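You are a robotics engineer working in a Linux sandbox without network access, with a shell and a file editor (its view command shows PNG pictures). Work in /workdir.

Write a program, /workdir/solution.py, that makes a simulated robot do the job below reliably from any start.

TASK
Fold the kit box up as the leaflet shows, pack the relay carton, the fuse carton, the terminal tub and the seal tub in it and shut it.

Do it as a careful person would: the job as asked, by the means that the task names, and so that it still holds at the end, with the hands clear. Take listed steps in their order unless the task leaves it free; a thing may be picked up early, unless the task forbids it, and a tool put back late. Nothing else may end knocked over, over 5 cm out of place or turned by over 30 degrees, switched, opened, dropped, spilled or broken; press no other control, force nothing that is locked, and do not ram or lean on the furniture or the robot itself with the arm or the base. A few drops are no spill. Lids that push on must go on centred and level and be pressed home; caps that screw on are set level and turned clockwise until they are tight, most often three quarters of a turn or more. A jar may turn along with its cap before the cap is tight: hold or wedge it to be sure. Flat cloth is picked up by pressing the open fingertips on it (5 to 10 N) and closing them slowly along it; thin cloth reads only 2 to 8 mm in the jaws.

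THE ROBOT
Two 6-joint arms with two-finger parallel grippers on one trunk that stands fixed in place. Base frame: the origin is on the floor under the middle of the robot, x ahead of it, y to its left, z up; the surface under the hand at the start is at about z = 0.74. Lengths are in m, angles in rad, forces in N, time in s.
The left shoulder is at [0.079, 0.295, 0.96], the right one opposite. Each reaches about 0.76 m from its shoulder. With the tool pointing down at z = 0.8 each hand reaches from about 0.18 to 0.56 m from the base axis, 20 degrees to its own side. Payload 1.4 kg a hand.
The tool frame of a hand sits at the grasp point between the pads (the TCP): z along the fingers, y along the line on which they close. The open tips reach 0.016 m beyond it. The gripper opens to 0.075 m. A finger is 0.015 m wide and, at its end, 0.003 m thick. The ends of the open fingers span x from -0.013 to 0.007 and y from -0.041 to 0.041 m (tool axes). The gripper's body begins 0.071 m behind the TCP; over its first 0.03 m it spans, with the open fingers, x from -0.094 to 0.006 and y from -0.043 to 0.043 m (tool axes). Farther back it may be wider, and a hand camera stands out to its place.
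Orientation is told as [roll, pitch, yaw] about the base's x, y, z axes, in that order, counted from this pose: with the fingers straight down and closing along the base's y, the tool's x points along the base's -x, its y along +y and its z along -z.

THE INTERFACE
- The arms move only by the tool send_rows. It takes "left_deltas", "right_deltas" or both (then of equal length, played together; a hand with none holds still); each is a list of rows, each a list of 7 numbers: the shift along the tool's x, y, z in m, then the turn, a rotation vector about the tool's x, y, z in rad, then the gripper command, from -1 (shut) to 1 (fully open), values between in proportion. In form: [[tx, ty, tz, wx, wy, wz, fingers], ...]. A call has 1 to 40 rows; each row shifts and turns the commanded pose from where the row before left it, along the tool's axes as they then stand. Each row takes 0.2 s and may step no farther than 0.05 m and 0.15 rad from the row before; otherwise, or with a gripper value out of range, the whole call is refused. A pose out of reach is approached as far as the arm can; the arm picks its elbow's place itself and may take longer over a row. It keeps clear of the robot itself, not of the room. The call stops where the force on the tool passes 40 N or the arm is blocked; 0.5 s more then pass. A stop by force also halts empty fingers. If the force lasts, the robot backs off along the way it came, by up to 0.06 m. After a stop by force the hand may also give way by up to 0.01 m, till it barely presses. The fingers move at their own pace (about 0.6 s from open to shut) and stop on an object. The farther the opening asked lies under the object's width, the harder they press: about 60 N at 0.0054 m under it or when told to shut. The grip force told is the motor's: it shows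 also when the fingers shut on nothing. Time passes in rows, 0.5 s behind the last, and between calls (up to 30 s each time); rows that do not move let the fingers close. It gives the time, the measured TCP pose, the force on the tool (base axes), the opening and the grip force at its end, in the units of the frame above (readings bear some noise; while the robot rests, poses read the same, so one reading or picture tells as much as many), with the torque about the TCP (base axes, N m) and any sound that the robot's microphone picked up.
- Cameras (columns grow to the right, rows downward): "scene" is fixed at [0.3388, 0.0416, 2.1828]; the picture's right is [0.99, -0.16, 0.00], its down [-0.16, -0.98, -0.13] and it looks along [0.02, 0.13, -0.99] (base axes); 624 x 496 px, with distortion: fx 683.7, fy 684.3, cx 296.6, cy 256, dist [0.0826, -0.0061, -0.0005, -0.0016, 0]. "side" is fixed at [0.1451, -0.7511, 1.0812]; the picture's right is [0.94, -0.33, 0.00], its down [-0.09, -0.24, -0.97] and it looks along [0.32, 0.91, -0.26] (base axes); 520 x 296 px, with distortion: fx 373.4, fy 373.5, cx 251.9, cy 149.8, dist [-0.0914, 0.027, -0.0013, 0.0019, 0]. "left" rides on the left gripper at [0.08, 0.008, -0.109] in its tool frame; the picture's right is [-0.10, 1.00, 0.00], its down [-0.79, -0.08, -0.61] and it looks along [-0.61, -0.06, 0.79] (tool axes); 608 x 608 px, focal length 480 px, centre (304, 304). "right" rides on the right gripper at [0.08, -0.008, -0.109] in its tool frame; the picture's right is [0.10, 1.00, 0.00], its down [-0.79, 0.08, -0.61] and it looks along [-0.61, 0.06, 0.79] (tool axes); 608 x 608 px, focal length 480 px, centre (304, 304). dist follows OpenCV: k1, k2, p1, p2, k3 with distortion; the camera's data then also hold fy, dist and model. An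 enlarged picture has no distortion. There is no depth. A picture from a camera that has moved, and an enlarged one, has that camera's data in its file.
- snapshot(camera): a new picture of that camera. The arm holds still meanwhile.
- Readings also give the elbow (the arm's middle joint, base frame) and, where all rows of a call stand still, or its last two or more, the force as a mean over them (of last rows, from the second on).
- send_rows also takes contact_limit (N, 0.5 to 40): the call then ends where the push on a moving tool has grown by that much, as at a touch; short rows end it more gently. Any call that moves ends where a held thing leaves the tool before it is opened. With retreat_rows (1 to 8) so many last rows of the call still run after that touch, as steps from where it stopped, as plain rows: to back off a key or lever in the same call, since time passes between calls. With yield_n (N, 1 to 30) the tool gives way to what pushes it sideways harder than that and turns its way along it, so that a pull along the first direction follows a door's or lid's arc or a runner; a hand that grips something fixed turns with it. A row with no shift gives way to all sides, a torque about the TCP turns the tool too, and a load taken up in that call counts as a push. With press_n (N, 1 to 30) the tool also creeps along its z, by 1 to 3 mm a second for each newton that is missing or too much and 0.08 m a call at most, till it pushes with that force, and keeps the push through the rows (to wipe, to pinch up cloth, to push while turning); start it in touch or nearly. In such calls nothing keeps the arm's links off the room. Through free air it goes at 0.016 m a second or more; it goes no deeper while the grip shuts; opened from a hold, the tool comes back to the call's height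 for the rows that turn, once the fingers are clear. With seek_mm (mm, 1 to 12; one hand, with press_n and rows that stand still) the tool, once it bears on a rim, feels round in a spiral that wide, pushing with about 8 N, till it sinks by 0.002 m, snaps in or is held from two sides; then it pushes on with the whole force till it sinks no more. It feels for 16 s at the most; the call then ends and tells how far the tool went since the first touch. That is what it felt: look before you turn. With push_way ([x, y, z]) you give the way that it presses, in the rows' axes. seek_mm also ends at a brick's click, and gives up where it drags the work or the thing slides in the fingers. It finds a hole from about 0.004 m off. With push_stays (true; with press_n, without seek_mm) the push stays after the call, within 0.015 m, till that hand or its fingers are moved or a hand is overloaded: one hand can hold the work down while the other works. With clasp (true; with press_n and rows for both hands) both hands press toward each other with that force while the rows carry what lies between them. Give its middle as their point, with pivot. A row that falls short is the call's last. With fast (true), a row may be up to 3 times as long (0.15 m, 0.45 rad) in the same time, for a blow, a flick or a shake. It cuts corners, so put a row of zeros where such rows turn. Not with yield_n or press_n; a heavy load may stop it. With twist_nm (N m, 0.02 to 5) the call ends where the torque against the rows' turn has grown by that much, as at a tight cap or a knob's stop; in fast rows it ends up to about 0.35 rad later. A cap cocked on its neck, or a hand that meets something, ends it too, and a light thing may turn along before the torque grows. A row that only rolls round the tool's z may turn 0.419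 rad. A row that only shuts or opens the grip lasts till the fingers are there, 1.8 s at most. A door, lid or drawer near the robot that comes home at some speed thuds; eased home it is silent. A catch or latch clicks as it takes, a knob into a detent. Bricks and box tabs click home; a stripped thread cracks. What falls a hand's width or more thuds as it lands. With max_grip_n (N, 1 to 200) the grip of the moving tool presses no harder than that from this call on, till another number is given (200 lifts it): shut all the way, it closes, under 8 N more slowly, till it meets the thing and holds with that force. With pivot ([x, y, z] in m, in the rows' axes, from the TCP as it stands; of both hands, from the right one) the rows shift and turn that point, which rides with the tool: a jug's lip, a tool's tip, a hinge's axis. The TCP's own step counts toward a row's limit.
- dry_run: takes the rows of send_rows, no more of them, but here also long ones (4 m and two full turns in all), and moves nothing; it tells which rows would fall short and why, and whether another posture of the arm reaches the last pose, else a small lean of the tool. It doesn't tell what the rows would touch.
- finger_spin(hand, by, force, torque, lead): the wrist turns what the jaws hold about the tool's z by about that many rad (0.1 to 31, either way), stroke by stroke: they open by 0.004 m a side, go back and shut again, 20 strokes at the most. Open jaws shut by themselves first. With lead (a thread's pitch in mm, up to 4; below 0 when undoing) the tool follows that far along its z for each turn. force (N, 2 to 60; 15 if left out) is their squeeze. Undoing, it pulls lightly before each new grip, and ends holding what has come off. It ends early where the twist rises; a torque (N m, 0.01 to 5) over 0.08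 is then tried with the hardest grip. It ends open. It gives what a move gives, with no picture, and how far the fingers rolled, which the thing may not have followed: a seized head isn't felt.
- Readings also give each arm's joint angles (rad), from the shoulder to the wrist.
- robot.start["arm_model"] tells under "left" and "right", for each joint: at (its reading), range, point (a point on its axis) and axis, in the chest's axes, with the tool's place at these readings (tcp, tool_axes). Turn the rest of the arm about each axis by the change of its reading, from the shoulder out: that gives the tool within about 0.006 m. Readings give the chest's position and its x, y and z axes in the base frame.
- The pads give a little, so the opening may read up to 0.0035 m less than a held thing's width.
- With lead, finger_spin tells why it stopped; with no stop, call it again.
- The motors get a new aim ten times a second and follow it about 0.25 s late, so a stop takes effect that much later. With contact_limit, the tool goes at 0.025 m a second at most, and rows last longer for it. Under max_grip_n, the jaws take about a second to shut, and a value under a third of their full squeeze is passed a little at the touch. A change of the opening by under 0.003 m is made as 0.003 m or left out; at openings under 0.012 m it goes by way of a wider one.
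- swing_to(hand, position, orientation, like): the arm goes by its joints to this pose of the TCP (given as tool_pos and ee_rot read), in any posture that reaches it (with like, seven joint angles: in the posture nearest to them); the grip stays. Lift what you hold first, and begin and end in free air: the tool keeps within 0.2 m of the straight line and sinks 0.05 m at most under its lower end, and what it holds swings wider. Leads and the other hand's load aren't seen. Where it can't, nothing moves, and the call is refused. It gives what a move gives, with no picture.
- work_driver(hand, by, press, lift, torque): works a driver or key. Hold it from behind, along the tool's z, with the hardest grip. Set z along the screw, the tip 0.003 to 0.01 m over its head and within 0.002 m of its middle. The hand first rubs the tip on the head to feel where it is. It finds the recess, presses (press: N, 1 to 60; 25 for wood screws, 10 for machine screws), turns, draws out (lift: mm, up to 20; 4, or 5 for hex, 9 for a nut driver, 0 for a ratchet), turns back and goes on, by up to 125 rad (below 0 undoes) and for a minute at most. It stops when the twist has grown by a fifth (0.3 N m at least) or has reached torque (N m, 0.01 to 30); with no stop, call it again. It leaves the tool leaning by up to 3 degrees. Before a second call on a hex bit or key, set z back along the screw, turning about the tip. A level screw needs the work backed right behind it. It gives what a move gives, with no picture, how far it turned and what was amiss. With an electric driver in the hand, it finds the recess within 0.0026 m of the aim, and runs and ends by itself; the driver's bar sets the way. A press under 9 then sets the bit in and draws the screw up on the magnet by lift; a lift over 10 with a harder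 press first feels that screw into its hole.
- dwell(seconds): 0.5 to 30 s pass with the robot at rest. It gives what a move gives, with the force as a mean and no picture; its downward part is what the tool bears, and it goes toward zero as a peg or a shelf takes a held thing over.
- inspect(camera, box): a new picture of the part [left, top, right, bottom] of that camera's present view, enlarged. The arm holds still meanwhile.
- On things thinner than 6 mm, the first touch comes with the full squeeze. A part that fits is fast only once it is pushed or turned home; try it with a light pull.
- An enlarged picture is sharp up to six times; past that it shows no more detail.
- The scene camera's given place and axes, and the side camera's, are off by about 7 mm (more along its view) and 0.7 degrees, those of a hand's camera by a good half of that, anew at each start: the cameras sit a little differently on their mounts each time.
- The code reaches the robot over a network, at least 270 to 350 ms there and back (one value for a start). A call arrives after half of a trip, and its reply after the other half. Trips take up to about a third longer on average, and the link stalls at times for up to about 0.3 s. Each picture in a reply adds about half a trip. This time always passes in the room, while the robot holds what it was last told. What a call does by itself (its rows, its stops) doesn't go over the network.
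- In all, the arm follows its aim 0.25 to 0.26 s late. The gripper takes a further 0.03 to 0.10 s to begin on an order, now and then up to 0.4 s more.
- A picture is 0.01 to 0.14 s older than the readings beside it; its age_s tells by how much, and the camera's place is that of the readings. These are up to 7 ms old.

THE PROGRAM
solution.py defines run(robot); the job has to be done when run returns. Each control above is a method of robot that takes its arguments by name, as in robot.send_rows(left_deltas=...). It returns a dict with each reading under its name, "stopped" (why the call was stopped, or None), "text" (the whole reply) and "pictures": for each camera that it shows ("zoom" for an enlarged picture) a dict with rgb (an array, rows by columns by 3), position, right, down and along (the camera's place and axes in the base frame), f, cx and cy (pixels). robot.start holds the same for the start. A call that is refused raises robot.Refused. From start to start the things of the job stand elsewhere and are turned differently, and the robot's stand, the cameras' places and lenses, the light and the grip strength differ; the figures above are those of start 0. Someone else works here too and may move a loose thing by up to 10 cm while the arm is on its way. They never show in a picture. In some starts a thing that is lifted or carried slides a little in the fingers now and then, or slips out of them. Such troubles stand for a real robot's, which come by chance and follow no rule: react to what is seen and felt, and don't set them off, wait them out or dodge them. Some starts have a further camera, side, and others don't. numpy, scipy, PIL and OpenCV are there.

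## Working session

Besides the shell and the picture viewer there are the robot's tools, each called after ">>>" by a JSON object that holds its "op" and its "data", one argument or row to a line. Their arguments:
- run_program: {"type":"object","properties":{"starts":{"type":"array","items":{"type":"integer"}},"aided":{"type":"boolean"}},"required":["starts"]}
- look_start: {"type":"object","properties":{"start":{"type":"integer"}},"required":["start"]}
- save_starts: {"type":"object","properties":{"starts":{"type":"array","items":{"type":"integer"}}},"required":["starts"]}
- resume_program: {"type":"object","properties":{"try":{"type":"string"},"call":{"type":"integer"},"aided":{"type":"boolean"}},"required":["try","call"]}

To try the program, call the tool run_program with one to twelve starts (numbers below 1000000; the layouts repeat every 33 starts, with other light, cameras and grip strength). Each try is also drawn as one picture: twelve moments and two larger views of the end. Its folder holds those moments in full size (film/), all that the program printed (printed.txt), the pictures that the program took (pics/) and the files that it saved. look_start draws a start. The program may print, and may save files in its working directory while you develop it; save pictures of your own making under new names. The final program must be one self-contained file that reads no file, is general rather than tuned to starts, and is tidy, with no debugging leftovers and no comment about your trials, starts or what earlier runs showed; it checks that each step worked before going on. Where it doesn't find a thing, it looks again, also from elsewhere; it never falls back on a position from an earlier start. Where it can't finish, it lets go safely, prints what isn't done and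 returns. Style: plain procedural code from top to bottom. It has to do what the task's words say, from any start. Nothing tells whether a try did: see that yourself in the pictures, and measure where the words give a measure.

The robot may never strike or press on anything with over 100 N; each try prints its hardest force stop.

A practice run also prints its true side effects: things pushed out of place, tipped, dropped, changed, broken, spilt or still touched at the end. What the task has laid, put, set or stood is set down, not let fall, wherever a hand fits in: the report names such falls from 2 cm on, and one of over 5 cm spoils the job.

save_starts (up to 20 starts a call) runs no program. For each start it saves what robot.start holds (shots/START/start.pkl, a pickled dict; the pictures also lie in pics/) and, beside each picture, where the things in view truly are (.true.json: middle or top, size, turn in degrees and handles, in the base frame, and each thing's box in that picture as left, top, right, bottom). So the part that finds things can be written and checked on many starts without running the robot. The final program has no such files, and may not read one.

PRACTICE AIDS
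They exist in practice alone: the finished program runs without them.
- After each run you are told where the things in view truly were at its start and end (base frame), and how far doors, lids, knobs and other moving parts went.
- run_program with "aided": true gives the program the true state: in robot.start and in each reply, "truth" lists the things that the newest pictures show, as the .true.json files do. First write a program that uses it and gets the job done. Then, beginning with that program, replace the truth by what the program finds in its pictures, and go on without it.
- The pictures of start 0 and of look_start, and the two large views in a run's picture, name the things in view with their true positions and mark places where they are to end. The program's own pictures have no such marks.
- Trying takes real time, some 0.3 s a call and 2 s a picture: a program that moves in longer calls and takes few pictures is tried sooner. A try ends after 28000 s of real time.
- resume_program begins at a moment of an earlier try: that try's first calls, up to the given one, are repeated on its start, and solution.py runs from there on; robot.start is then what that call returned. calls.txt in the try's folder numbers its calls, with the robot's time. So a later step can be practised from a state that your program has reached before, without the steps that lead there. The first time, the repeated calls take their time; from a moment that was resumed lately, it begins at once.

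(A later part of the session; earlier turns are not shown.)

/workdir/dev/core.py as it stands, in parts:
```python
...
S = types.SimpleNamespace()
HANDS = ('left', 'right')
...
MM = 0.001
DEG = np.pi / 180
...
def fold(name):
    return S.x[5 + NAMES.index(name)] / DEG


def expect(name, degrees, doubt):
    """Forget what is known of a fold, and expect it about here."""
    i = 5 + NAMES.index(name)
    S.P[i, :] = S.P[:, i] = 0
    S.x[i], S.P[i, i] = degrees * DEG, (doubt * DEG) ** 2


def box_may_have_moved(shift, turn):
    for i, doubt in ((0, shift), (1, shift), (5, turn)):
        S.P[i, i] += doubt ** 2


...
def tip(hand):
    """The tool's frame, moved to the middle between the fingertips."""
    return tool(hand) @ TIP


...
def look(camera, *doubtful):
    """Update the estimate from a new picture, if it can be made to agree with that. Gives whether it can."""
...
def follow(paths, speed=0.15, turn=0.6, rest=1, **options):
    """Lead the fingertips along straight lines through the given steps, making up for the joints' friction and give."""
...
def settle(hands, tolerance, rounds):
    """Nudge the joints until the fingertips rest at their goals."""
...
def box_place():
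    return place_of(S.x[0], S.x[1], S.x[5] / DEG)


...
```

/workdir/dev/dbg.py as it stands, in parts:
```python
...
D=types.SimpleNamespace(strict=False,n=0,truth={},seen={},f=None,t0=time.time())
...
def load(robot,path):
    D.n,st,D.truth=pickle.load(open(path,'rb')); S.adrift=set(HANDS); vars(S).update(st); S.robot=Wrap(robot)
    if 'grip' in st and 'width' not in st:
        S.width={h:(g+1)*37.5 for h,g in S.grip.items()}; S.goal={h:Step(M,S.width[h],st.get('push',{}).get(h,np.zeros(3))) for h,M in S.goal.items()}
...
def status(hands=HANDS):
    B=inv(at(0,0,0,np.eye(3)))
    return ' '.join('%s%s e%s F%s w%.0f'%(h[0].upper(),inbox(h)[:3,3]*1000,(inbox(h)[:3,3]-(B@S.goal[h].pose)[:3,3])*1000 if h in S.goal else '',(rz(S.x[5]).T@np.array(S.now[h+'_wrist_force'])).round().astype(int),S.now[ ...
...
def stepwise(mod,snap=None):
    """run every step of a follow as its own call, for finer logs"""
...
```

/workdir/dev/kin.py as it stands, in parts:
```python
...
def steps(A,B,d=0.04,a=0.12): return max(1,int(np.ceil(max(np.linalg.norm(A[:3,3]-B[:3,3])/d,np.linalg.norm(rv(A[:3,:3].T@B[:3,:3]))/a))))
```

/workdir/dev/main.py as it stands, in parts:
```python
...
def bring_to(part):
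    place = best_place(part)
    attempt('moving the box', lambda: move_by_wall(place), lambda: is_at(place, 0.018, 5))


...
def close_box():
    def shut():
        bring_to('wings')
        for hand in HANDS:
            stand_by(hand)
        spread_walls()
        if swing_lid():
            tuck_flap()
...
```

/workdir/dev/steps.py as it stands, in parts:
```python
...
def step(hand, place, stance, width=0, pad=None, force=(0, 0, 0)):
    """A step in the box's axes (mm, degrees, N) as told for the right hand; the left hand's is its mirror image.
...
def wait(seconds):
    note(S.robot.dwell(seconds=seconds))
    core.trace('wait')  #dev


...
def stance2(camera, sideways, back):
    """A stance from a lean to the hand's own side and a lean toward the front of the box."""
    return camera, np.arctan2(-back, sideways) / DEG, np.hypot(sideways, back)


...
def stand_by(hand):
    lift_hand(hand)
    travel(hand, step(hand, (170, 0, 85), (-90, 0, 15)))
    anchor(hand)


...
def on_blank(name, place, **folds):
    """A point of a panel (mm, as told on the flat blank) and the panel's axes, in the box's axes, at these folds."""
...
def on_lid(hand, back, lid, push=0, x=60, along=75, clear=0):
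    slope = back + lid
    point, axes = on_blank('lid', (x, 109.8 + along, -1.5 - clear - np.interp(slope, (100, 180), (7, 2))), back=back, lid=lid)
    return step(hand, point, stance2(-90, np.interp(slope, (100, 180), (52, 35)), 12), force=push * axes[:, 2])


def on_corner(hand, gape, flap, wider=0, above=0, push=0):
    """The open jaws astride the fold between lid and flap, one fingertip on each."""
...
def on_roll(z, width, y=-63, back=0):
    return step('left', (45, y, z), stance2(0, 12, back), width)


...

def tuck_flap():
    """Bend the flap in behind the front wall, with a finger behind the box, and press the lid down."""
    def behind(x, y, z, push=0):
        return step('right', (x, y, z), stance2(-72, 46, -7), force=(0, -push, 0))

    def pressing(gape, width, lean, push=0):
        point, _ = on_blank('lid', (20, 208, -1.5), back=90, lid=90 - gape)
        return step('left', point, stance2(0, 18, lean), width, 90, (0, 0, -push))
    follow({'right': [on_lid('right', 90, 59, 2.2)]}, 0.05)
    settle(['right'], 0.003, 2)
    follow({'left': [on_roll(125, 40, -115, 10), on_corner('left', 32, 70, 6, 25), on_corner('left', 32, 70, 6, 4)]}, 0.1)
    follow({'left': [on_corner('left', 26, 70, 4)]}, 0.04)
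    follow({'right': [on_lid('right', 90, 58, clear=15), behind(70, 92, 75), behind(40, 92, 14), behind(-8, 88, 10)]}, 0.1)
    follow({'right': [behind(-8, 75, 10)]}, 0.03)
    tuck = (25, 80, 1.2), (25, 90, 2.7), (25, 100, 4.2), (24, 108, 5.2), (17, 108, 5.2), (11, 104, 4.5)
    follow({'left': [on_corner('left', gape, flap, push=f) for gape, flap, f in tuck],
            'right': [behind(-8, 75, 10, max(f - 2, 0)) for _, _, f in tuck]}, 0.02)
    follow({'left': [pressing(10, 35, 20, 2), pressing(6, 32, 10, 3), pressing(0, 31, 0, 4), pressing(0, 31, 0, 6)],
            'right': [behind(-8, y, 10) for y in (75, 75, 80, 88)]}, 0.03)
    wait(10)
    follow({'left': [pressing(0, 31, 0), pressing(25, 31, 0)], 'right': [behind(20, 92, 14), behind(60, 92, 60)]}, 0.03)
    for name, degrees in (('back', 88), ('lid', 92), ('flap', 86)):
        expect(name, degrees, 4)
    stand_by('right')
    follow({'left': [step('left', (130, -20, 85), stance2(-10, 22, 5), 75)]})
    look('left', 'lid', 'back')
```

>>> {"op": "resume_program", "data": {
  "try": "076_start65",
  "call": 496,
  "aided": true
}}

```text
start 65: the program crashed; ended at 1127 s after 0 calls; force stops 0; side effects: kit box lid is still touched; picture: runs/085_start65/film.png
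truly, at the start (base frame, m): kit box middle [0.481, -0.219, 0.741], turned -82.0 degrees; relay carton middle [0.382, -0.025, 0.755], turned -78.0 degrees; kit box inside top [0.482, -0.219, 0.743], turned -82.0 degrees; fuse carton middle [0.535, 0.153, 0.75], turned 11.0 degrees; terminal tub middle [0.316, -0.363, 0.753], turned 11.0 degrees; seal tub middle [0.316, -0.473, 0.751], turned -12.0 degrees; kit box right front ear middle [0.407, -0.339, 0.741], turned to -0.0 degrees (shut 90.0, open 0.0); kit box inner wall middle [0.344, -0.239, 0.741], turned to 0.0 degrees (shut 90.0, open 0.0); kit box right side middle [0.496, -0.326, 0.741], turned to 0.0 degrees (shut 90.0, open 0.0); kit box wall top middle [0.369, -0.235, 0.741], turned to -0.0 degrees (shut 90.0, open 0.0); kit box front wall middle [0.393, -0.232, 0.741], turned to -0.0 degrees (shut 90.0, open 0.0); kit box right back ear middle [0.583, -0.313, 0.741], turned to 0.0 degrees (shut 90.0, open 0.0); kit box left front ear middle [0.375, -0.125, 0.741], turned to -0.0 degrees (shut 90.0, open 0.0); kit box back wall middle [0.568, -0.206, 0.741], turned to -0.0 degrees (shut 90.0, open 0.0); kit box left side middle [0.465, -0.112, 0.741], turned to 0.0 degrees (shut 90.0, open 0.0); kit box right lid wing middle [0.667, -0.29, 0.741], turned to 0.0 degrees (shut 90.0, open 0.0)
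truly, at the end (base frame, m): kit box middle [0.384, 0.003, 0.741], turned -94.0 degrees; relay carton middle [0.408, 0.038, 0.758], turned -94.0 degrees; kit box inside top [0.386, 0.003, 0.743], turned -94.0 degrees; fuse carton middle [0.362, 0.038, 0.753], turned -94.0 degrees; terminal tub middle [0.402, -0.043, 0.756], turned -79.0 degrees; seal tub middle [0.36, -0.014, 0.754], turned -162.0 degrees; kit box right lid wing middle [0.381, -0.077, 0.8], turned to 97.7 degrees (shut 90.0, open 0.0); kit box right side middle [0.378, -0.084, 0.763], turned to 88.5 degrees (shut 90.0, open 0.0); kit box lid middle [0.395, 0.002, 0.813], turned to 61.9 degrees (shut 90.0, open 0.0); kit box left front ear middle [0.325, 0.067, 0.764], turned to 89.7 degrees (shut 90.0, open 0.0); kit box wall top middle [0.321, 0.007, 0.785], turned to 80.2 degrees (shut 90.0, open 0.0); kit box lid flap middle [0.328, 0.007, 0.83], turned to 68.7 degrees (shut 90.0, open 0.0); kit box front wall middle [0.317, 0.007, 0.763], turned to 89.4 degrees (shut 90.0, open 0.0); kit box inner wall middle [0.324, 0.007, 0.765], turned to 98.7 degrees (shut 90.0, open 0.0); kit box right back ear middle [0.443, -0.064, 0.764], turned to 90.1 degrees (shut 90.0, open 0.0); kit box right front ear middle [0.317, -0.053, 0.764], turned to 89.7 degrees (shut 90.0, open 0.0)
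truly, parts that move: kit box right front ear turns from 90 (shut) to 0 (open) degrees: -0 at the start, -22.4 to 145.6 on the way, 89.7 at the end; kit box inner wall turns from 90 (shut) to 0 (open) degrees: 0 at the start, 0 to 108.1 on the way, 98.7 at the end; kit box right side turns from 90 (shut) to 0 (open) degrees: 0 at the start, 0 to 144 on the way, 88.5 at the end; kit box wall top turns from 90 (shut) to 0 (open) degrees: -0 at the start, -0 to 98.4 on the way, 80.2 at the end; kit box front wall turns from 90 (shut) to 0 (open) degrees: -0 at the start, -0 to 91.3 on the way, 89.4 at the end; kit box right back ear turns from 90 (shut) to 0 (open) degrees: 0 at the start, -22.4 to 147.6 on the way, 90.1 at the end; kit box left front ear turns from 90 (shut) to 0 (open) degrees: -0 at the start, -14.6 to 146.4 on the way, 89.7 at the end; kit box back wall turns from 90 (shut) to 0 (open) degrees: -0 at the start, -0.5 to 90.6 on the way, 84 at the end
Traceback (most recent call last):
  File "solution.py", line 5, in run
    load_ov(robot,'076_start65',496)
    ~~~~~~~^^^^^^^^^^^^^^^^^^^^^^^^^
  File "/workdir/dev/dbg.py", line 110, in load_ov
    camera,p,a,_,st,seen=pickle.load(open('/workdir/runs/%s/ov/%03d.pkl'%(run,n),'rb'))
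                                     ~~~~^^^^^^^^^^^^^^^^^^^^^^^^^^^^^^^^^^^^^^^^^^^^^
FileNotFoundError: [Errno 2] No such file or directory: '/workdir/runs/076_start65/ov/496.pkl'
```

```bash
cd /workdir; ls runs/076_start65/ov | tail -5; df -h /workdir | tail -1; du -sh runs; sed -n 494,500p runs/076_start65/calls.txt | cut -c1-150
```

```text
489.jpg
496.jpg
511.jpg
516.jpg
516.pkl
/dev/vda        252G  6.3G   75G   8% /
4.7G	runs
494 1124.0 s send_rows
495 1126.7 s send_rows
496 1127.0 s snapshot
497 1128.6 s send_rows
498 1129.8 s send_rows
499 1131.0 s send_rows
500 1134.2 s send_rows
```

```bash
cd /workdir; cat >> dev/dbg.py <<'E'
def load_lag(robot,run,ck,n):
    """estimator from an earlier checkpoint, commanded poses as they were at call n"""
    load(robot,'/workdir/runs/%s/ck_%s.pkl'%(run,ck)); f=open('/workdir/runs/%s/lag.pkl'%run,'rb')
    while True:
        k,aim,q,r=pickle.load(f)
        if k>n: break
        last=aim,q,r
    S.aim,S.q,r=last; S.now=dict(S.now,**r); S.goal={}; S.adrift=set(); D.n=n
    S.width={h:(0 if r[h+'_gripper_width']<0.003 else r[h+'_gripper_width']*1000) for h in HANDS}
E
cat > solution.py <<'E'
import sys; sys.path.insert(0,'/workdir/dev')
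from go import *
import steps
def run(robot):
    load_lag(robot,'076_start65','pack_all',496)
    S.x[:2]=0.3776,0.0032; S.x[5]=-93.2*DEG
    expect('back',90,1); expect('lid',64,4); box_may_have_moved(0.001,0.005)
    core.look('left','lid')
    stepwise(steps)
    steps.tuck_flap()
    print(status([]))
E
```

```text
(no output)
```

>>> {"op": "resume_program", "data": {
  "try": "076_start65",
  "call": 496,
  "aided": true
}}

```text
start 65: the program ran to its end; ended at 1184 s after 31 calls; force stops 0; side effects: none; picture: runs/086_start65/film.png
truly, at the start (base frame, m): kit box middle [0.481, -0.219, 0.741], turned -82.0 degrees; relay carton middle [0.382, -0.025, 0.755], turned -78.0 degrees; kit box inside top [0.482, -0.219, 0.743], turned -82.0 degrees; fuse carton middle [0.535, 0.153, 0.75], turned 11.0 degrees; terminal tub middle [0.316, -0.363, 0.753], turned 11.0 degrees; seal tub middle [0.316, -0.473, 0.751], turned -12.0 degrees; kit box right front ear middle [0.407, -0.339, 0.741], turned to -0.0 degrees (shut 90.0, open 0.0); kit box inner wall middle [0.344, -0.239, 0.741], turned to 0.0 degrees (shut 90.0, open 0.0); kit box right side middle [0.496, -0.326, 0.741], turned to 0.0 degrees (shut 90.0, open 0.0); kit box wall top middle [0.369, -0.235, 0.741], turned to -0.0 degrees (shut 90.0, open 0.0); kit box front wall middle [0.393, -0.232, 0.741], turned to -0.0 degrees (shut 90.0, open 0.0); kit box right back ear middle [0.583, -0.313, 0.741], turned to 0.0 degrees (shut 90.0, open 0.0); kit box left front ear middle [0.375, -0.125, 0.741], turned to -0.0 degrees (shut 90.0, open 0.0); kit box back wall middle [0.568, -0.206, 0.741], turned to -0.0 degrees (shut 90.0, open 0.0); kit box left side middle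 [0.465, -0.112, 0.741], turned to 0.0 degrees (shut 90.0, open 0.0); kit box right lid wing middle [0.667, -0.29, 0.741], turned to 0.0 degrees (shut 90.0, open 0.0)
truly, at the end (base frame, m): kit box middle [0.382, 0.003, 0.741], turned -95.0 degrees; kit box inside top [0.384, 0.003, 0.743], turned -95.0 degrees; kit box left lid wing middle [0.392, 0.082, 0.773], turned to 97.8 degrees (shut 90.0, open 0.0); kit box left side middle [0.389, 0.089, 0.763], turned to 88.9 degrees (shut 90.0, open 0.0); kit box right lid wing middle [0.38, -0.077, 0.773], turned to 97.7 degrees (shut 90.0, open 0.0); kit box right side middle [0.375, -0.084, 0.763], turned to 88.9 degrees (shut 90.0, open 0.0); kit box left front ear middle [0.324, 0.067, 0.763], turned to 89.5 degrees (shut 90.0, open 0.0); kit box lid middle [0.39, 0.002, 0.789], turned to 89.3 degrees (shut 90.0, open 0.0); kit box wall top middle [0.319, 0.008, 0.785], turned to 80.2 degrees (shut 90.0, open 0.0); kit box lid flap middle [0.327, 0.007, 0.776], turned to 89.1 degrees (shut 90.0, open 0.0); kit box inner wall middle [0.323, 0.007, 0.765], turned to 98.7 degrees (shut 90.0, open 0.0); kit box front wall middle [0.316, 0.008, 0.763], turned to 89.4 degrees (shut 90.0, open 0.0); kit box back wall middle [0.45, -0.003, 0.763], turned to 86.7 degrees (shut 90.0, open 0.0); leaflet middle [0.733, 0.17, 0.873], turned -74.0 degrees
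truly, parts that move: kit box right front ear turns from 90 (shut) to 0 (open) degrees: -0 at the start, -0 to -0 on the way, -0 at the end; kit box inner wall turns from 90 (shut) to 0 (open) degrees: 0 at the start, 0 to 98.7 on the way, 98.7 at the end; kit box right side turns from 90 (shut) to 0 (open) degrees: 0 at the start, 0 to 88.9 on the way, 88.9 at the end; kit box wall top turns from 90 (shut) to 0 (open) degrees: -0 at the start, -0 to 80.2 on the way, 80.2 at the end; kit box front wall turns from 90 (shut) to 0 (open) degrees: -0 at the start, -0 to 89.4 on the way, 89.4 at the end; kit box right back ear turns from 90 (shut) to 0 (open) degrees: 0 at the start, 0 to 90.1 on the way, 89.3 at the end; kit box left front ear turns from 90 (shut) to 0 (open) degrees: -0 at the start, -0 to 89.7 on the way, 89.5 at the end; kit box back wall turns from 90 (shut) to 0 (open) degrees: -0 at the start, -0 to 90.6 on the way, 86.7 at the end
 | rside=89 lside=89 lfe=90 rbe=89 front=89 top=80 inner=99 lid=89 rwing=98 lwing=98 flap=89 (382 3 741 y-95 t0)
```

```bash
cd /workdir; cat runs/086*/log.txt | sed -E 's/ (r|l)(fe|be|side|wing)=[0-9]+//g; s/ (front|top|inner)=[0-9]+//g' | cut -c1-200
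```

```text
[497] look left True fit 0.98 n116 r7 c0 [0.4 1.1 0.6] box [377.1   3.2] -93.2 (384 3 741 y-94 t0)/88/?/?/90/90/?/89/80/99 back=90/91 lid=64/62/98/? flap=75/69
[498] tuck_flap 0 R[62.5 -1.4 82. ] e[ 2.5 -6.4 -6.1] F[-1  3 -1] w0 | back=91 lid=65 flap=69 (384 3 741 y-94 t0)
[500] settle R[58.5  8.1 90.4] e[-1.5  3.1  2.3] F[0 0 1] w0 | back=90 lid=56 flap=69 (384 3 741 y-94 t0)
[501] tuck_flap 0 L[ -45.7 -116.4  124.5] e[-0.7 -1.4 -0.5] F[-1 -2 -1] w40 | back=90 lid=56 flap=69 (384 3 741 y-94 t0)
[502] tuck_flap 1 L[-20.8 -37.5 120.6] e[-0.8 -1.8 -2.4] F[-1 -5 -1] w46 | back=90 lid=56 flap=69 (384 3 741 y-94 t0)
[503] tuck_flap 2 L[-19.5 -36.7 101.1] e[ 0.5 -1.  -1. ] F[ 0 -1  2] w46 | lid=55 flap=69 (384 3 741 y-94 t0)
[504] tuck_flap 0 L[-20.3 -41.5  85.5] e[-0.3 -0.8 -1.6] F[1 4 0] w43 | lid=63 flap=69 (384 3 741 y-94 t0)
[505] tuck_flap 0 R[60.5 11.  97.3] e[ 0.5 -2.8 -4.6] F[-1 -1 -2] w0 | lid=63 flap=69 (384 3 741 y-94 t0)
[506] tuck_flap 1 R[69.7 91.6 74.5] e[-0.3 -0.4 -0.5] F[-1 -3  0] w0 | back=90 lid=63 flap=69 (384 3 741 y-94 t0)
[507] tuck_flap 2 R[39.9 89.6 13.7] e[-0.1 -2.4 -0.3] F[ 1 -2  0] w0 | back=90 lid=63 flap=69 (384 3 741 y-94 t0)
[508] tuck_flap 3 R[-8.2 86.5 10. ] e[-0.2 -1.5 -0. ] F[ 3 -8  3] w0 | back=90 lid=63 flap=69 (384 3 741 y-94 t0)
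[509] tuck_flap 0 R[-7.3 74.5  6. ] e[ 0.7 -0.5 -4. ] F[-1  6 -2] w0 | back=90 lid=63 flap=69 (384 3 741 y-94 t0)
[510] tuck_flap 0 L[-21.7 -42.1  80.3] e[-1.7 -2.  -3.6] F[2 2 1] w38 R[-7.3 74.5  5.9] e[ 0.7 -0.5 -4.1] F[-2  6 -3] w0 | back=90 lid=67 flap=75 (384 3 741 y-94 t0)
[511] tuck_flap 1 L[-22.4 -37.4  79.6] e[-2.4  1.2 -3.3] F[1 1 1] w34 R[-7.3 74.1  5.5] e[ 0.7 -0.9 -4.5] F[ 0  4 -1] w0 | back=87 lid=70 flap=85 (384 3 741 y-94 t0)
[512] tuck_flap 2 L[-23.2 -33.   80.3] e[-3.2  3.9 -1.8] F[1 0 1] w32 R[-7.2 73.6  5.4] e[ 0.8 -1.4 -4.6] F[-1  8 -3] w0 | back=87 lid=69 flap=102 (384 3 741 y-94 t0)
[513] tuck_flap 3 L[-23.7 -29.6  81.8] e[-3.7  6.5  1.8] F[ 1 -1  1] w29 R[-6.9 72.7  5.5] e[ 1.1 -2.3 -4.5] F[ 0  6 -1] w0 | back=87 lid=68 flap=116 (383 3 741 y-94 t0)
[514] tuck_flap 4 L[-20.6 -27.5  75.1] e[-0.6 12.   7.9] F[-1 -2  4] w29 R[-6.4 72.   5.3] e[ 1.6 -3.  -4.7] F[ 1  6 -2] w0 | back=87 lid=69 flap=126 (383 3 741 y-94 t0)
[515] tuck_flap 5 L[-20.6 -28.6  65.8] e[-0.6 13.5  9.9] F[ 0 -2  3] w29 R[-5.9 71.7  5.5] e[ 2.1 -3.3 -4.5] F[ 0  4 -2] w0 | back=87 lid=74 flap=128 (382 3 741 y-95 t0)
[516] tuck_flap 0 L[-20.8 -43.9  56.2] e[-1.8  2.5 -1.3] F[-1 -1  1] w33 R[-6.7 73.4  6.1] e[ 1.3 -1.6 -3.9] F[ 1  0 -1] w0 | back=91 lid=79 flap=97 (382 3 741 y-95 t0)
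[517] tuck_flap 1 L[-21.6 -46.1  50.3] e[-2.   0.7 -3.6] F[-2 -3  3] w33 R[-6.7 74.3  6.8] e[ 1.3 -0.7 -3.2] F[-1  3 -2] w0 | back=90 lid=84 flap=95 (382 3 741 y-95 t0)
[518] tuck_flap 2 L[-21.3 -45.6  46.4] e[-1.3  1.6  0.1] F[-3 -4  5] w30 R[-8.9 82.  10.6] e[-0.9  2.   0.6] F[ 2 -4  1] w0 | back=90 lid=89 flap=91 (382 3 741 y-95 t0)
[519] tuck_flap 3 L[-21.4 -45.8  45.6] e[-1.4  1.4 -0.7] F[ 0 -1  8] w30 R[-8.  87.2  8.2] e[ 0.  -0.8 -1.8] F[ 1 -6  2] w0 | back=90 lid=89 flap=91 (382 3 741 y-95 t0)
[520] wait  | back=90 lid=89 flap=91 (382 3 741 y-95 t0) t1172 real 95
[521] tuck_flap 0 L[-20.9 -46.   46.2] e[-0.9  1.2 -0.1] F[ 0 -2  3] w30 R[21.  91.3  8.9] e[ 1.  -0.7 -5.1] F[-2  6 -2] w0 | back=90 lid=89 flap=91 (382 3 741 y-95 t0)
[522] tuck_flap 1 L[-20.3 -37.4  86.8] e[-0.3 -0.1 -0.9] F[ 1  0 -1] w30 R[61.2 90.5 54.4] e[ 1.2 -1.5 -5.6] F[ 0  0 -1] w0 | back=87 lid=89 flap=89 (382 3 741 y-95 t0)
[523] lift_hand 0 R[60.4 91.5 58.9] e[ 0.4 -0.5 -1.1] F[ 0  2 -1] w0 | back=87 lid=89 flap=89 (382 3 741 y-95 t0)
[524] lift_hand 1 R[60.8 90.8 79.3] e[ 0.8 -1.2 -5.7] F[-1  0 -2] w0 | back=87 lid=89 flap=89 (382 3 741 y-95 t0)
[525] travel R[169.8  -0.1  82.9] e[-0.2 -0.1 -2.1] F[-2  4 -1] w0 | lid=89 flap=89 (382 3 741 y-95 t0)
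[526] tuck_flap 0 L[-130.   -21.1   84.4] e[-0.  -1.1 -0.6] F[ 2  2 -1] w75 | lid=89 flap=89 (382 3 741 y-95 t0)
[527] look left True fit 0.69 n371 r7 c19 [ 1.4 -0.8  1.6] box [377.1   4.3] -93.7 (382 3 741 y-95 t0)/89/89/?/90/89/?/89/80/99 back=88/? lid=92/89/98/98 flap=86/89
```

```bash
cd /workdir; python - <<'E'
s=open('dev/steps.py').read()
old=s[s.index("    tuck = (25, 80, 1.2)"):s.index("    follow({'left': [pressing(10, 35, 20, 2)")]
new='''    extra = 0
    for gape, flap, push in (25, 85, 2), (25, 100, 3.9), (24, 108, 4.6), (21, 108, 4.6), (17, 108, 4.5), (11, 104, 3.9):
        goals = {'left': on_corner('left', gape, flap, push=push + extra), 'right': behind(-8, 75, 10, max(push + extra - 2, 0))}
        follow({hand: [goal] for hand, goal in goals.items()}, 0.02)
        left, right = ((tip(hand) - goal.pose)[:3, 3] @ box_place()[:3, 1] / MM for hand, goal in goals.items())
        extra = np.clip(extra - 0.3 * (left - right - 4.5), -1.5, 1) * (flap > 90)
'''
s=s.replace(old,new)
open('dev/steps.py','w').write(s)
E
sed -i '/stepwise/d' solution.py; grep -n "def reached" -A6 dev/steps.py
```

```text
63:def reached(hand):
64-    """Where the fingertips are, in the terms of step()."""
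65-    return (inv(box_place()) @ core.tip(hand))[:3, 3] / MM * [SIGN[hand], 1, 1]
66-
67-
68-def prise_side(hand):
69-    """Lift a side wall by friction on its edge, higher each time, until it stays clear of the bench."""
```

>>> {"op": "resume_program", "data": {
  "try": "076_start65",
  "call": 496,
  "aided": true
}}

```text
start 65: the program ran to its end; ended at 1173 s after 20 calls; force stops 0; side effects: none; picture: runs/087_start65/film.png
truly, at the start (base frame, m): kit box middle [0.481, -0.219, 0.741], turned -82.0 degrees; relay carton middle [0.382, -0.025, 0.755], turned -78.0 degrees; kit box inside top [0.482, -0.219, 0.743], turned -82.0 degrees; fuse carton middle [0.535, 0.153, 0.75], turned 11.0 degrees; terminal tub middle [0.316, -0.363, 0.753], turned 11.0 degrees; seal tub middle [0.316, -0.473, 0.751], turned -12.0 degrees; kit box right front ear middle [0.407, -0.339, 0.741], turned to -0.0 degrees (shut 90.0, open 0.0); kit box inner wall middle [0.344, -0.239, 0.741], turned to 0.0 degrees (shut 90.0, open 0.0); kit box right side middle [0.496, -0.326, 0.741], turned to 0.0 degrees (shut 90.0, open 0.0); kit box wall top middle [0.369, -0.235, 0.741], turned to -0.0 degrees (shut 90.0, open 0.0); kit box front wall middle [0.393, -0.232, 0.741], turned to -0.0 degrees (shut 90.0, open 0.0); kit box right back ear middle [0.583, -0.313, 0.741], turned to 0.0 degrees (shut 90.0, open 0.0); kit box left front ear middle [0.375, -0.125, 0.741], turned to -0.0 degrees (shut 90.0, open 0.0); kit box back wall middle [0.568, -0.206, 0.741], turned to -0.0 degrees (shut 90.0, open 0.0); kit box left side middle [0.465, -0.112, 0.741], turned to 0.0 degrees (shut 90.0, open 0.0); kit box right lid wing middle [0.667, -0.29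, 0.741], turned to 0.0 degrees (shut 90.0, open 0.0)
truly, at the end (base frame, m): kit box middle [0.384, 0.003, 0.741], turned -94.0 degrees; kit box inside top [0.385, 0.003, 0.743], turned -94.0 degrees; kit box left side middle [0.39, 0.089, 0.763], turned to 89.0 degrees (shut 90.0, open 0.0); kit box left lid wing middle [0.393, 0.082, 0.769], turned to 97.8 degrees (shut 90.0, open 0.0); kit box right side middle [0.378, -0.084, 0.763], turned to 89.0 degrees (shut 90.0, open 0.0); kit box left front ear middle [0.325, 0.067, 0.763], turned to 89.5 degrees (shut 90.0, open 0.0); kit box right lid wing middle [0.382, -0.077, 0.769], turned to 97.7 degrees (shut 90.0, open 0.0); kit box lid middle [0.39, 0.002, 0.785], turned to 92.1 degrees (shut 90.0, open 0.0); kit box right front ear middle [0.316, -0.052, 0.763], turned to 89.5 degrees (shut 90.0, open 0.0); kit box wall top middle [0.32, 0.007, 0.785], turned to 80.2 degrees (shut 90.0, open 0.0); kit box lid flap middle [0.328, 0.007, 0.768], turned to 87.4 degrees (shut 90.0, open 0.0); kit box inner wall middle [0.324, 0.007, 0.765], turned to 98.7 degrees (shut 90.0, open 0.0); kit box front wall middle [0.317, 0.007, 0.763], turned to 89.4 degrees (shut 90.0, open 0.0); kit box back wall middle [0.451, -0.002, 0.763], turned to 87.5 degrees (shut 90.0, open 0.0); leaflet middle [0.733, 0.17, 0.873], turned -74.0 degrees
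truly, parts that move: kit box right front ear turns from 90 (shut) to 0 (open) degrees: -0 at the start, -0 to 89.5 on the way, 89.5 at the end; kit box inner wall turns from 90 (shut) to 0 (open) degrees: 0 at the start, 0 to 98.7 on the way, 98.7 at the end; kit box right side turns from 90 (shut) to 0 (open) degrees: 0 at the start, 0 to 89 on the way, 89 at the end; kit box wall top turns from 90 (shut) to 0 (open) degrees: -0 at the start, -0 to 80.2 on the way, 80.2 at the end; kit box front wall turns from 90 (shut) to 0 (open) degrees: -0 at the start, -0 to 89.4 on the way, 89.4 at the end; kit box right back ear turns from 90 (shut) to 0 (open) degrees: 0 at the start, 0 to 90.1 on the way, 89.3 at the end; kit box left front ear turns from 90 (shut) to 0 (open) degrees: -0 at the start, -0 to 89.7 on the way, 89.5 at the end; kit box back wall turns from 90 (shut) to 0 (open) degrees: -0 at the start, -0 to 90.6 on the way, 87.5 at the end
 | rside=89 lside=89 lfe=90 rbe=89 front=89 top=80 inner=99 lid=92 rwing=98 lwing=98 flap=87 (384 3 741 y-94 t0)
```

```bash
cd /workdir; cat runs/087*/log.txt | sed -E 's/ (r|l)(fe|be|side|wing)=[0-9]+//g; s/ (front|top|inner)=[0-9]+//g' | cut -c1-200 | sed -n 7,18p
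```

```text
[503] tuck_flap R[-6.8 74.3  5.6] e[ 1.2 -0.7 -4.4] F[-1  5 -2] w0 | back=91 lid=64 flap=69 (384 3 741 y-94 t0)
[504] tuck_flap L[-23.  -39.4  79.9] e[-3.  -0.  -3.4] F[2 2 1] w36 R[-6.8 74.4  5.5] e[ 1.2 -0.6 -4.5] F[-2  6 -1] w0 | back=87 lid=70 flap=77 (384 3 741 y-94 t0)
[505] tuck_flap L[-24.5 -34.1  80. ] e[-4.5  2.8 -2.1] F[2 0 1] w32 R[-6.7 73.8  5.5] e[ 1.3 -1.2 -4.5] F[ 0  3 -2] w0 | back=87 lid=70 flap=97 (384 3 741 y-94 t0)
[506] tuck_flap L[-24.5 -31.6  81. ] e[-4.5  4.4  1.1] F[1 0 3] w29 R[-6.8 73.2  5.6] e[ 1.2 -1.8 -4.4] F[ 0  6 -2] w0 | back=87 lid=69 flap=110 (384 3 741 y-94 t0)
[507] tuck_flap L[-24.7 -33.2  76.1] e[-4.7  4.5  1.6] F[ 0 -1  2] w29 R[-6.8 73.6  5.4] e[ 1.2 -1.4 -4.6] F[-1  5 -2] w0 | back=87 lid=72 flap=110 (384 3 741 y-94 t0)
[508] tuck_flap L[-23.5 -35.5  66.8] e[-3.5  4.  -0.3] F[ 0 -2  3] w29 R[-6.8 73.8  5.7] e[ 1.2 -1.2 -4.3] F[ 0  2 -2] w0 | back=87 lid=76 flap=110 (384 3 741 y-94 t0)
[509] tuck_flap L[-22.1 -37.8  57.5] e[-2.1  4.3  1.6] F[-1 -1  3] w29 R[-6.8 74.1  5.9] e[ 1.2 -0.9 -4.1] F[ 0  3 -3] w0 | back=87 lid=80 flap=109 (384 3 741 y-94 t0)
[510] tuck_flap L[-22.  -47.1  45.6] e[-2.   0.1 -0.7] F[-1 -2  8] w32 R[-7.4 87.6  7.9] e[ 0.6 -0.4 -2.1] F[ 1 -6  2] w0 | back=88 lid=92 flap=88 (384 3 741 y-94 t0)
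[511] wait  | back=88 lid=92 flap=87 (384 3 741 y-94 t0) t1163 real 101
[512] tuck_flap L[-21.1 -38.6  84.8] e[-1.1 -1.2 -2.9] F[ 1  0 -2] w32 R[60.6 90.6 54. ] e[ 0.6 -1.4 -6. ] F[-1  4 -2] w0 | back=88 lid=92 flap=87 (384 3 741 y-94 t0)
[513] lift_hand R[60.5 90.1 80.8] e[ 0.5 -1.9 -4.2] F[-1 -1 -2] w0 | back=88 lid=92 flap=87 (384 3 741 y-94 t0)
[514] travel R[170.4  -1.5  82.6] e[ 0.4 -1.5 -2.4] F[-1  4  0] w0 | lid=92 flap=87 (384 3 741 y-94 t0)
```

```bash
cd /workdir; python - <<'E'
s=open('dev/steps.py').read()
old=s[s.index("def tuck_flap():"):]
new='''def behind_box(x, y, z, push=0):
    return step('right', (x, y, z), stance2(-72, 46, -7), force=(0, -push, 0))


def tuck_flap():
    """Bend the flap in behind the front wall, with a finger behind the box. Bent too far, it would not hold the lid."""
    follow({'right': [on_lid('right', 90, 59, 2.2)]}, 0.05)
    settle(['right'], 0.003, 2)
    follow({'left': [on_roll(125, 40, -115, 10), on_corner('left', 32, 70, 6, 25), on_corner('left', 32, 70, 6, 4)]}, 0.1)
    follow({'left': [on_corner('left', 26, 70, 4)]}, 0.04)
    follow({'right': [on_lid('right', 90, 58, clear=15), behind_box(70, 92, 75), behind_box(40, 92, 14), behind_box(-8, 88, 10)]}, 0.1)
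    follow({'right': [behind_box(-8, 75, 10)]}, 0.03)
    extra = 0
    for gape, flap, push in (25, 85, 2), (25, 100, 3.9), (24, 108, 4.6), (21, 108, 4.6), (17, 108, 4.5), (11, 104, 3.9):
        goals = {'left': on_corner('left', gape, flap, push=push + extra), 'right': behind_box(-8, 75, 10, max(push + extra - 2, 0))}
        follow({hand: [goal] for hand, goal in goals.items()}, 0.02)
        left, right = ((tip(hand) - goal.pose)[:3, 3] @ box_place()[:3, 1] / MM for hand, goal in goals.items())
        extra = np.clip(extra - 0.3 * (left - right - 4.5), -1.5, 1) * (flap > 90)
    follow({'left': [on_top(10, 35, 20, 2), on_top(6, 32, 10, 3), on_top(0, 31, 0, 4), on_top(0, 31, 0, 6)],
            'right': [behind_box(-8, y, 10) for y in (75, 75, 80, 88)]}, 0.03)
    wait(10)
    follow({'left': [on_top(0), on_top(25)], 'right': [behind_box(20, 92, 14), behind_box(60, 92, 60)]}, 0.03)
    stand_by('right')
    check_lid()


def on_top(gape, width=31, lean=0, push=0):
    """A fingertip on the lid near its front edge, the other before the box."""
    point, _ = on_blank('lid', (20, 208, -1.5), back=90, lid=90 - gape)
    return step('left', point, stance2(0, 18, lean), width, 90, (0, 0, -push))


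def press_lid():
    """Press a lid whose flap is in the rest of the way."""
    follow({'left': [on_top(35)]}, 0.1)
    follow({'left': [on_top(0, push=4), on_top(0, push=9)]}, 0.03)
    wait(20)
    follow({'left': [on_top(0), on_top(25)]}, 0.03)
    check_lid()


def check_lid():
    for name, degrees in (('back', 88), ('lid', 92), ('flap', 86)):
        expect(name, degrees, 4)
    follow({'left': [step('left', (130, -20, 85), stance2(-10, 22, 5), 75)]})
    look('left', 'lid', 'back')
'''
s=s.replace(old,new)
open('dev/steps.py','w').write(s)
s=open('dev/main.py').read()
s=s.replace('''    def shut():
        bring_to('wings')
''','''    def shut():
        if fold('back') + fold('lid') > 160:
            return press_lid()
        bring_to('wings')
''')
open('dev/main.py','w').write(s)
E
cp /tmp/solution_dev.py solution.py; cat solution.py
rm -rf runs/0[0-5]*/ov runs/06*/ov 2>/dev/null; python tools/build.py /tmp/sol.py
```

```text
import sys; sys.path.insert(0,'/workdir/dev')
from go import *
def run(robot): go(robot)
2129 lines
```

>>> {"op": "run_program", "data": {
  "starts": [55,57,59,66,67,68,69,70,72,85,86,87],
  "aided": true
}}

```text
start 55: the program ran to its end; ended at 1302 s after 537 calls; force stops 0; side effects: none; picture: runs/088_start55/film.png
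truly, at the start (base frame, m): kit box middle [0.318, -0.168, 0.741], turned -92.0 degrees; relay carton middle [0.382, 0.103, 0.755], turned -36.0 degrees; kit box inside top [0.32, -0.168, 0.743], turned -92.0 degrees; fuse carton middle [0.232, 0.05, 0.75], turned -104.0 degrees; terminal tub middle [0.25, -0.416, 0.753], turned 47.0 degrees; seal tub middle [0.489, -0.402, 0.751], turned -142.0 degrees; kit box left front ear middle [0.231, -0.058, 0.741], turned to -0.0 degrees (shut 90.0, open 0.0); kit box left side middle [0.321, -0.06, 0.741], turned to 0.0 degrees (shut 90.0, open 0.0); kit box right front ear middle [0.225, -0.273, 0.741], turned to -0.0 degrees (shut 90.0, open 0.0); kit box front wall middle [0.23, -0.166, 0.741], turned to -0.0 degrees (shut 90.0, open 0.0); kit box right side middle [0.315, -0.276, 0.741], turned to 0.0 degrees (shut 90.0, open 0.0); kit box wall top middle [0.205, -0.165, 0.741], turned to -0.0 degrees (shut 90.0, open 0.0); kit box left back ear middle [0.409, -0.062, 0.741], turned to 0.0 degrees (shut 90.0, open 0.0); kit box inner wall middle [0.181, -0.164, 0.741], turned to 0.0 degrees (shut 90.0, open 0.0); kit box back wall middle [0.407, -0.17, 0.741], turned to -0.0 degrees (shut 90.0, open 0.0); kit box right back ear middle [0.403, -0.278, 0.741], turned to 0.0 degrees (shut 90.0, open 0.0)
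truly, at the end (base frame, m): kit box middle [0.351, -0.059, 0.741], turned -94.0 degrees; relay carton middle [0.377, -0.025, 0.758], turned -95.0 degrees; kit box inside top [0.353, -0.059, 0.743], turned -94.0 degrees; fuse carton middle [0.331, -0.02, 0.753], turned -94.0 degrees; terminal tub middle [0.368, -0.105, 0.756], turned -164.0 degrees; seal tub middle [0.328, -0.079, 0.754], turned 138.0 degrees; kit box right front ear middle [0.284, -0.115, 0.763], turned to 89.5 degrees (shut 90.0, open 0.0); kit box right side middle [0.345, -0.146, 0.763], turned to 89.0 degrees (shut 90.0, open 0.0); kit box right lid wing middle [0.35, -0.14, 0.769], turned to 94.9 degrees (shut 90.0, open 0.0); kit box wall top middle [0.288, -0.055, 0.785], turned to 82.7 degrees (shut 90.0, open 0.0); kit box lid flap middle [0.296, -0.055, 0.768], turned to 86.9 degrees (shut 90.0, open 0.0); kit box front wall middle [0.284, -0.055, 0.763], turned to 89.4 degrees (shut 90.0, open 0.0); kit box inner wall middle [0.291, -0.055, 0.764], turned to 96.3 degrees (shut 90.0, open 0.0); kit box right back ear middle [0.41, -0.126, 0.763], turned to 89.4 degrees (shut 90.0, open 0.0); kit box lid middle [0.358, -0.06, 0.785], turned to 92.5 degrees (shut 90.0, open 0.0); kit box left front ear middle [0.292, 0.005, 0.763], turned to 89.5 degrees (shut 90.0, open 0.0)
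truly, parts that move: kit box left front ear turns from 90 (shut) to 0 (open) degrees: -0 at the start, -24.7 to 143 on the way, 89.5 at the end; kit box left side turns from 90 (shut) to 0 (open) degrees: 0 at the start, 0 to 144.8 on the way, 89 at the end; kit box right front ear turns from 90 (shut) to 0 (open) degrees: -0 at the start, -26.3 to 140.4 on the way, 89.5 at the end; kit box front wall turns from 90 (shut) to 0 (open) degrees: -0 at the start, -0 to 91.3 on the way, 89.4 at the end; kit box right side turns from 90 (shut) to 0 (open) degrees: 0 at the start, 0 to 145.4 on the way, 89 at the end; kit box wall top turns from 90 (shut) to 0 (open) degrees: -0 at the start, -0 to 98.4 on the way, 82.7 at the end; kit box left back ear turns from 90 (shut) to 0 (open) degrees: 0 at the start, -24.7 to 156.3 on the way, 89.4 at the end; kit box inner wall turns from 90 (shut) to 0 (open) degrees: 0 at the start, 0 to 109.5 on the way, 96.3 at the end
done  | rside=89 rfe=90 lfe=90 rbe=89 front=89 top=83 inner=96 lid=92 rwing=95 flap=87 (351 -59 741 y-94 t0)

start 57: the program ran to its end; ended at 1168 s after 485 calls; force stops 0; side effects: none; picture: runs/088_start57/film.png
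truly, at the start (base frame, m): kit box middle [0.393, 0.037, 0.741], turned -81.0 degrees; relay carton middle [0.569, 0.239, 0.755], turned -139.0 degrees; kit box inside top [0.395, 0.038, 0.743], turned -81.0 degrees; fuse carton middle [0.562, 0.323, 0.75], turned -135.0 degrees; terminal tub middle [0.363, -0.221, 0.753], turned -41.0 degrees; seal tub middle [0.435, -0.215, 0.751], turned 36.0 degrees; kit box right front ear middle [0.321, -0.084, 0.741], turned to -0.0 degrees (shut 90.0, open 0.0); kit box right side middle [0.411, -0.069, 0.741], turned to 0.0 degrees (shut 90.0, open 0.0); kit box front wall middle [0.306, 0.023, 0.741], turned to -0.0 degrees (shut 90.0, open 0.0); kit box wall top middle [0.281, 0.019, 0.741], turned to -0.0 degrees (shut 90.0, open 0.0); kit box inner wall middle [0.257, 0.015, 0.741], turned to -0.0 degrees (shut 90.0, open 0.0); kit box right back ear middle [0.497, -0.055, 0.741], turned to 0.0 degrees (shut 90.0, open 0.0); kit box back wall middle [0.48, 0.052, 0.741], turned to -0.0 degrees (shut 90.0, open 0.0); kit box left front ear middle [0.286, 0.129, 0.741], turned to -0.0 degrees (shut 90.0, open 0.0); kit box left side middle [0.375, 0.144, 0.741], turned to 0.0 degrees (shut 90.0, open 0.0); kit box right lid wing middle [0.58, -0.031, 0.741], turned to 0.0 degrees (shut 90.0, open 0.0)
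truly, at the end (base frame, m): kit box middle [0.384, 0.001, 0.741], turned -92.0 degrees; relay carton middle [0.408, 0.037, 0.758], turned 87.0 degrees; kit box inside top [0.386, 0.001, 0.743], turned -92.0 degrees; fuse carton middle [0.36, 0.041, 0.753], turned 88.0 degrees; terminal tub middle [0.405, -0.047, 0.756], turned 135.0 degrees; seal tub middle [0.361, -0.017, 0.754], turned -124.0 degrees; kit box left front ear middle [0.323, 0.063, 0.763], turned to 89.5 degrees (shut 90.0, open 0.0); kit box right front ear middle [0.319, -0.056, 0.763], turned to 89.5 degrees (shut 90.0, open 0.0); kit box left side middle [0.387, 0.088, 0.763], turned to 89.0 degrees (shut 90.0, open 0.0); kit box right side middle [0.381, -0.085, 0.763], turned to 89.0 degrees (shut 90.0, open 0.0); kit box left lid wing middle [0.392, 0.081, 0.769], turned to 96.7 degrees (shut 90.0, open 0.0); kit box right lid wing middle [0.386, -0.08, 0.769], turned to 92.3 degrees (shut 90.0, open 0.0); kit box wall top middle [0.321, 0.004, 0.785], turned to 79.4 degrees (shut 90.0, open 0.0); kit box front wall middle [0.317, 0.004, 0.763], turned to 89.4 degrees (shut 90.0, open 0.0); kit box inner wall middle [0.325, 0.004, 0.765], turned to 99.4 degrees (shut 90.0, open 0.0); kit box lid flap middle [0.329, 0.003, 0.768], turned to 86.7 degrees (shut 90.0, open 0.0)
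truly, parts that move: kit box right front ear turns from 90 (shut) to 0 (open) degrees: -0 at the start, -21 to 144.3 on the way, 89.5 at the end; kit box right side turns from 90 (shut) to 0 (open) degrees: 0 at the start, -0.2 to 143.5 on the way, 89 at the end; kit box front wall turns from 90 (shut) to 0 (open) degrees: -0 at the start, -0.1 to 91.7 on the way, 89.4 at the end; kit box wall top turns from 90 (shut) to 0 (open) degrees: -0 at the start, -0 to 98.4 on the way, 79.4 at the end; kit box inner wall turns from 90 (shut) to 0 (open) degrees: -0 at the start, -0 to 108.8 on the way, 99.4 at the end; kit box right back ear turns from 90 (shut) to 0 (open) degrees: 0 at the start, -21 to 158.2 on the way, 89.3 at the end; kit box back wall turns from 90 (shut) to 0 (open) degrees: -0 at the start, -0.5 to 90.7 on the way, 87 at the end; kit box left front ear turns from 90 (shut) to 0 (open) degrees: -0 at the start, -27.3 to 144.8 on the way, 89.5 at the end
done  | rside=89 lside=89 rfe=90 lfe=90 front=89 top=79 inner=99 rwing=92 lwing=97 flap=87 (384 1 741 y-92 t0)

start 59: the program ran to its end; ended at 24 s after 19 calls; force stops 0; side effects: none; picture: runs/088_start59/film.png
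truly, at the start (base frame, m): kit box middle [0.513, -0.129, 0.741], turned 103.0 degrees; relay carton middle [0.459, 0.084, 0.755], turned -30.0 degrees; kit box inside top [0.511, -0.129, 0.743], turned 103.0 degrees; fuse carton middle [0.599, 0.238, 0.75], turned 51.0 degrees; terminal tub middle [0.485, -0.427, 0.753], turned 180.0 degrees; seal tub middle [0.497, -0.368, 0.751], turned 95.0 degrees; kit box left lid wing middle [0.365, -0.263, 0.741], turned to 0.0 degrees (shut 90.0, open 0.0); kit box lid flap middle [0.27, -0.185, 0.741], turned to -0.0 degrees (shut 90.0, open 0.0); kit box left back ear middle [0.452, -0.254, 0.741], turned to 0.0 degrees (shut 90.0, open 0.0); kit box lid middle [0.346, -0.167, 0.741], turned to -0.0 degrees (shut 90.0, open 0.0)
truly, at the end (base frame, m): kit box middle [0.513, -0.129, 0.741], turned 103.0 degrees; relay carton middle [0.459, 0.084, 0.755], turned -30.0 degrees; kit box inside top [0.511, -0.129, 0.743], turned 103.0 degrees; fuse carton middle [0.599, 0.238, 0.75], turned 51.0 degrees; terminal tub middle [0.485, -0.427, 0.753], turned 180.0 degrees; seal tub middle [0.497, -0.368, 0.751], turned 95.0 degrees; kit box lid flap middle [0.27, -0.185, 0.741], turned to -0.0 degrees (shut 90.0, open 0.0); kit box left lid wing middle [0.365, -0.263, 0.741], turned to 0.0 degrees (shut 90.0, open 0.0); kit box lid middle [0.346, -0.167, 0.741], turned to -0.0 degrees (shut 90.0, open 0.0); kit box left back ear middle [0.452, -0.254, 0.741], turned to 0.0 degrees (shut 90.0, open 0.0); kit box right lid wing middle [0.322, -0.072, 0.741], turned to 0.0 degrees (shut 90.0, open 0.0); kit box back wall middle [0.427, -0.149, 0.741], turned to -0.0 degrees (shut 90.0, open 0.0); kit box right back ear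 middle [0.404, -0.043, 0.741], turned to 0.0 degrees (shut 90.0, open 0.0); kit box left side middle [0.537, -0.234, 0.741], turned to -0.0 degrees (shut 90.0, open 0.0)
truly, parts that move: kit box left lid wing turns from 90 (shut) to 0 (open) degrees: 0 at the start, 0 to 0 on the way, 0 at the end; kit box lid flap turns from 90 (shut) to 0 (open) degrees: -0 at the start, -0 to -0 on the way, -0 at the end; kit box left back ear turns from 90 (shut) to 0 (open) degrees: 0 at the start, 0 to 0 on the way, 0 at the end; kit box lid turns from 90 (shut) to 0 (open) degrees: -0 at the start, -0 to -0 on the way, -0 at the end; kit box right lid wing turns from 90 (shut) to 0 (open) degrees: 0 at the start, 0 to 0 on the way, 0 at the end; kit box back wall turns from 90 (shut) to 0 (open) degrees: -0 at the start, -0 to -0 on the way, -0 at the end; kit box right back ear turns from 90 (shut) to 0 (open) degrees: 0 at the start, 0 to 0 on the way, 0 at the end; kit box left side turns from 90 (shut) to 0 (open) degrees: -0 at the start, -0 to -0 on the way, -0 at the end
UNFINISHED the box could not be made out

start 66: the program ran to its end; ended at 1151 s after 494 calls; force stops 0; side effects: none; picture: runs/088_start66/film.png
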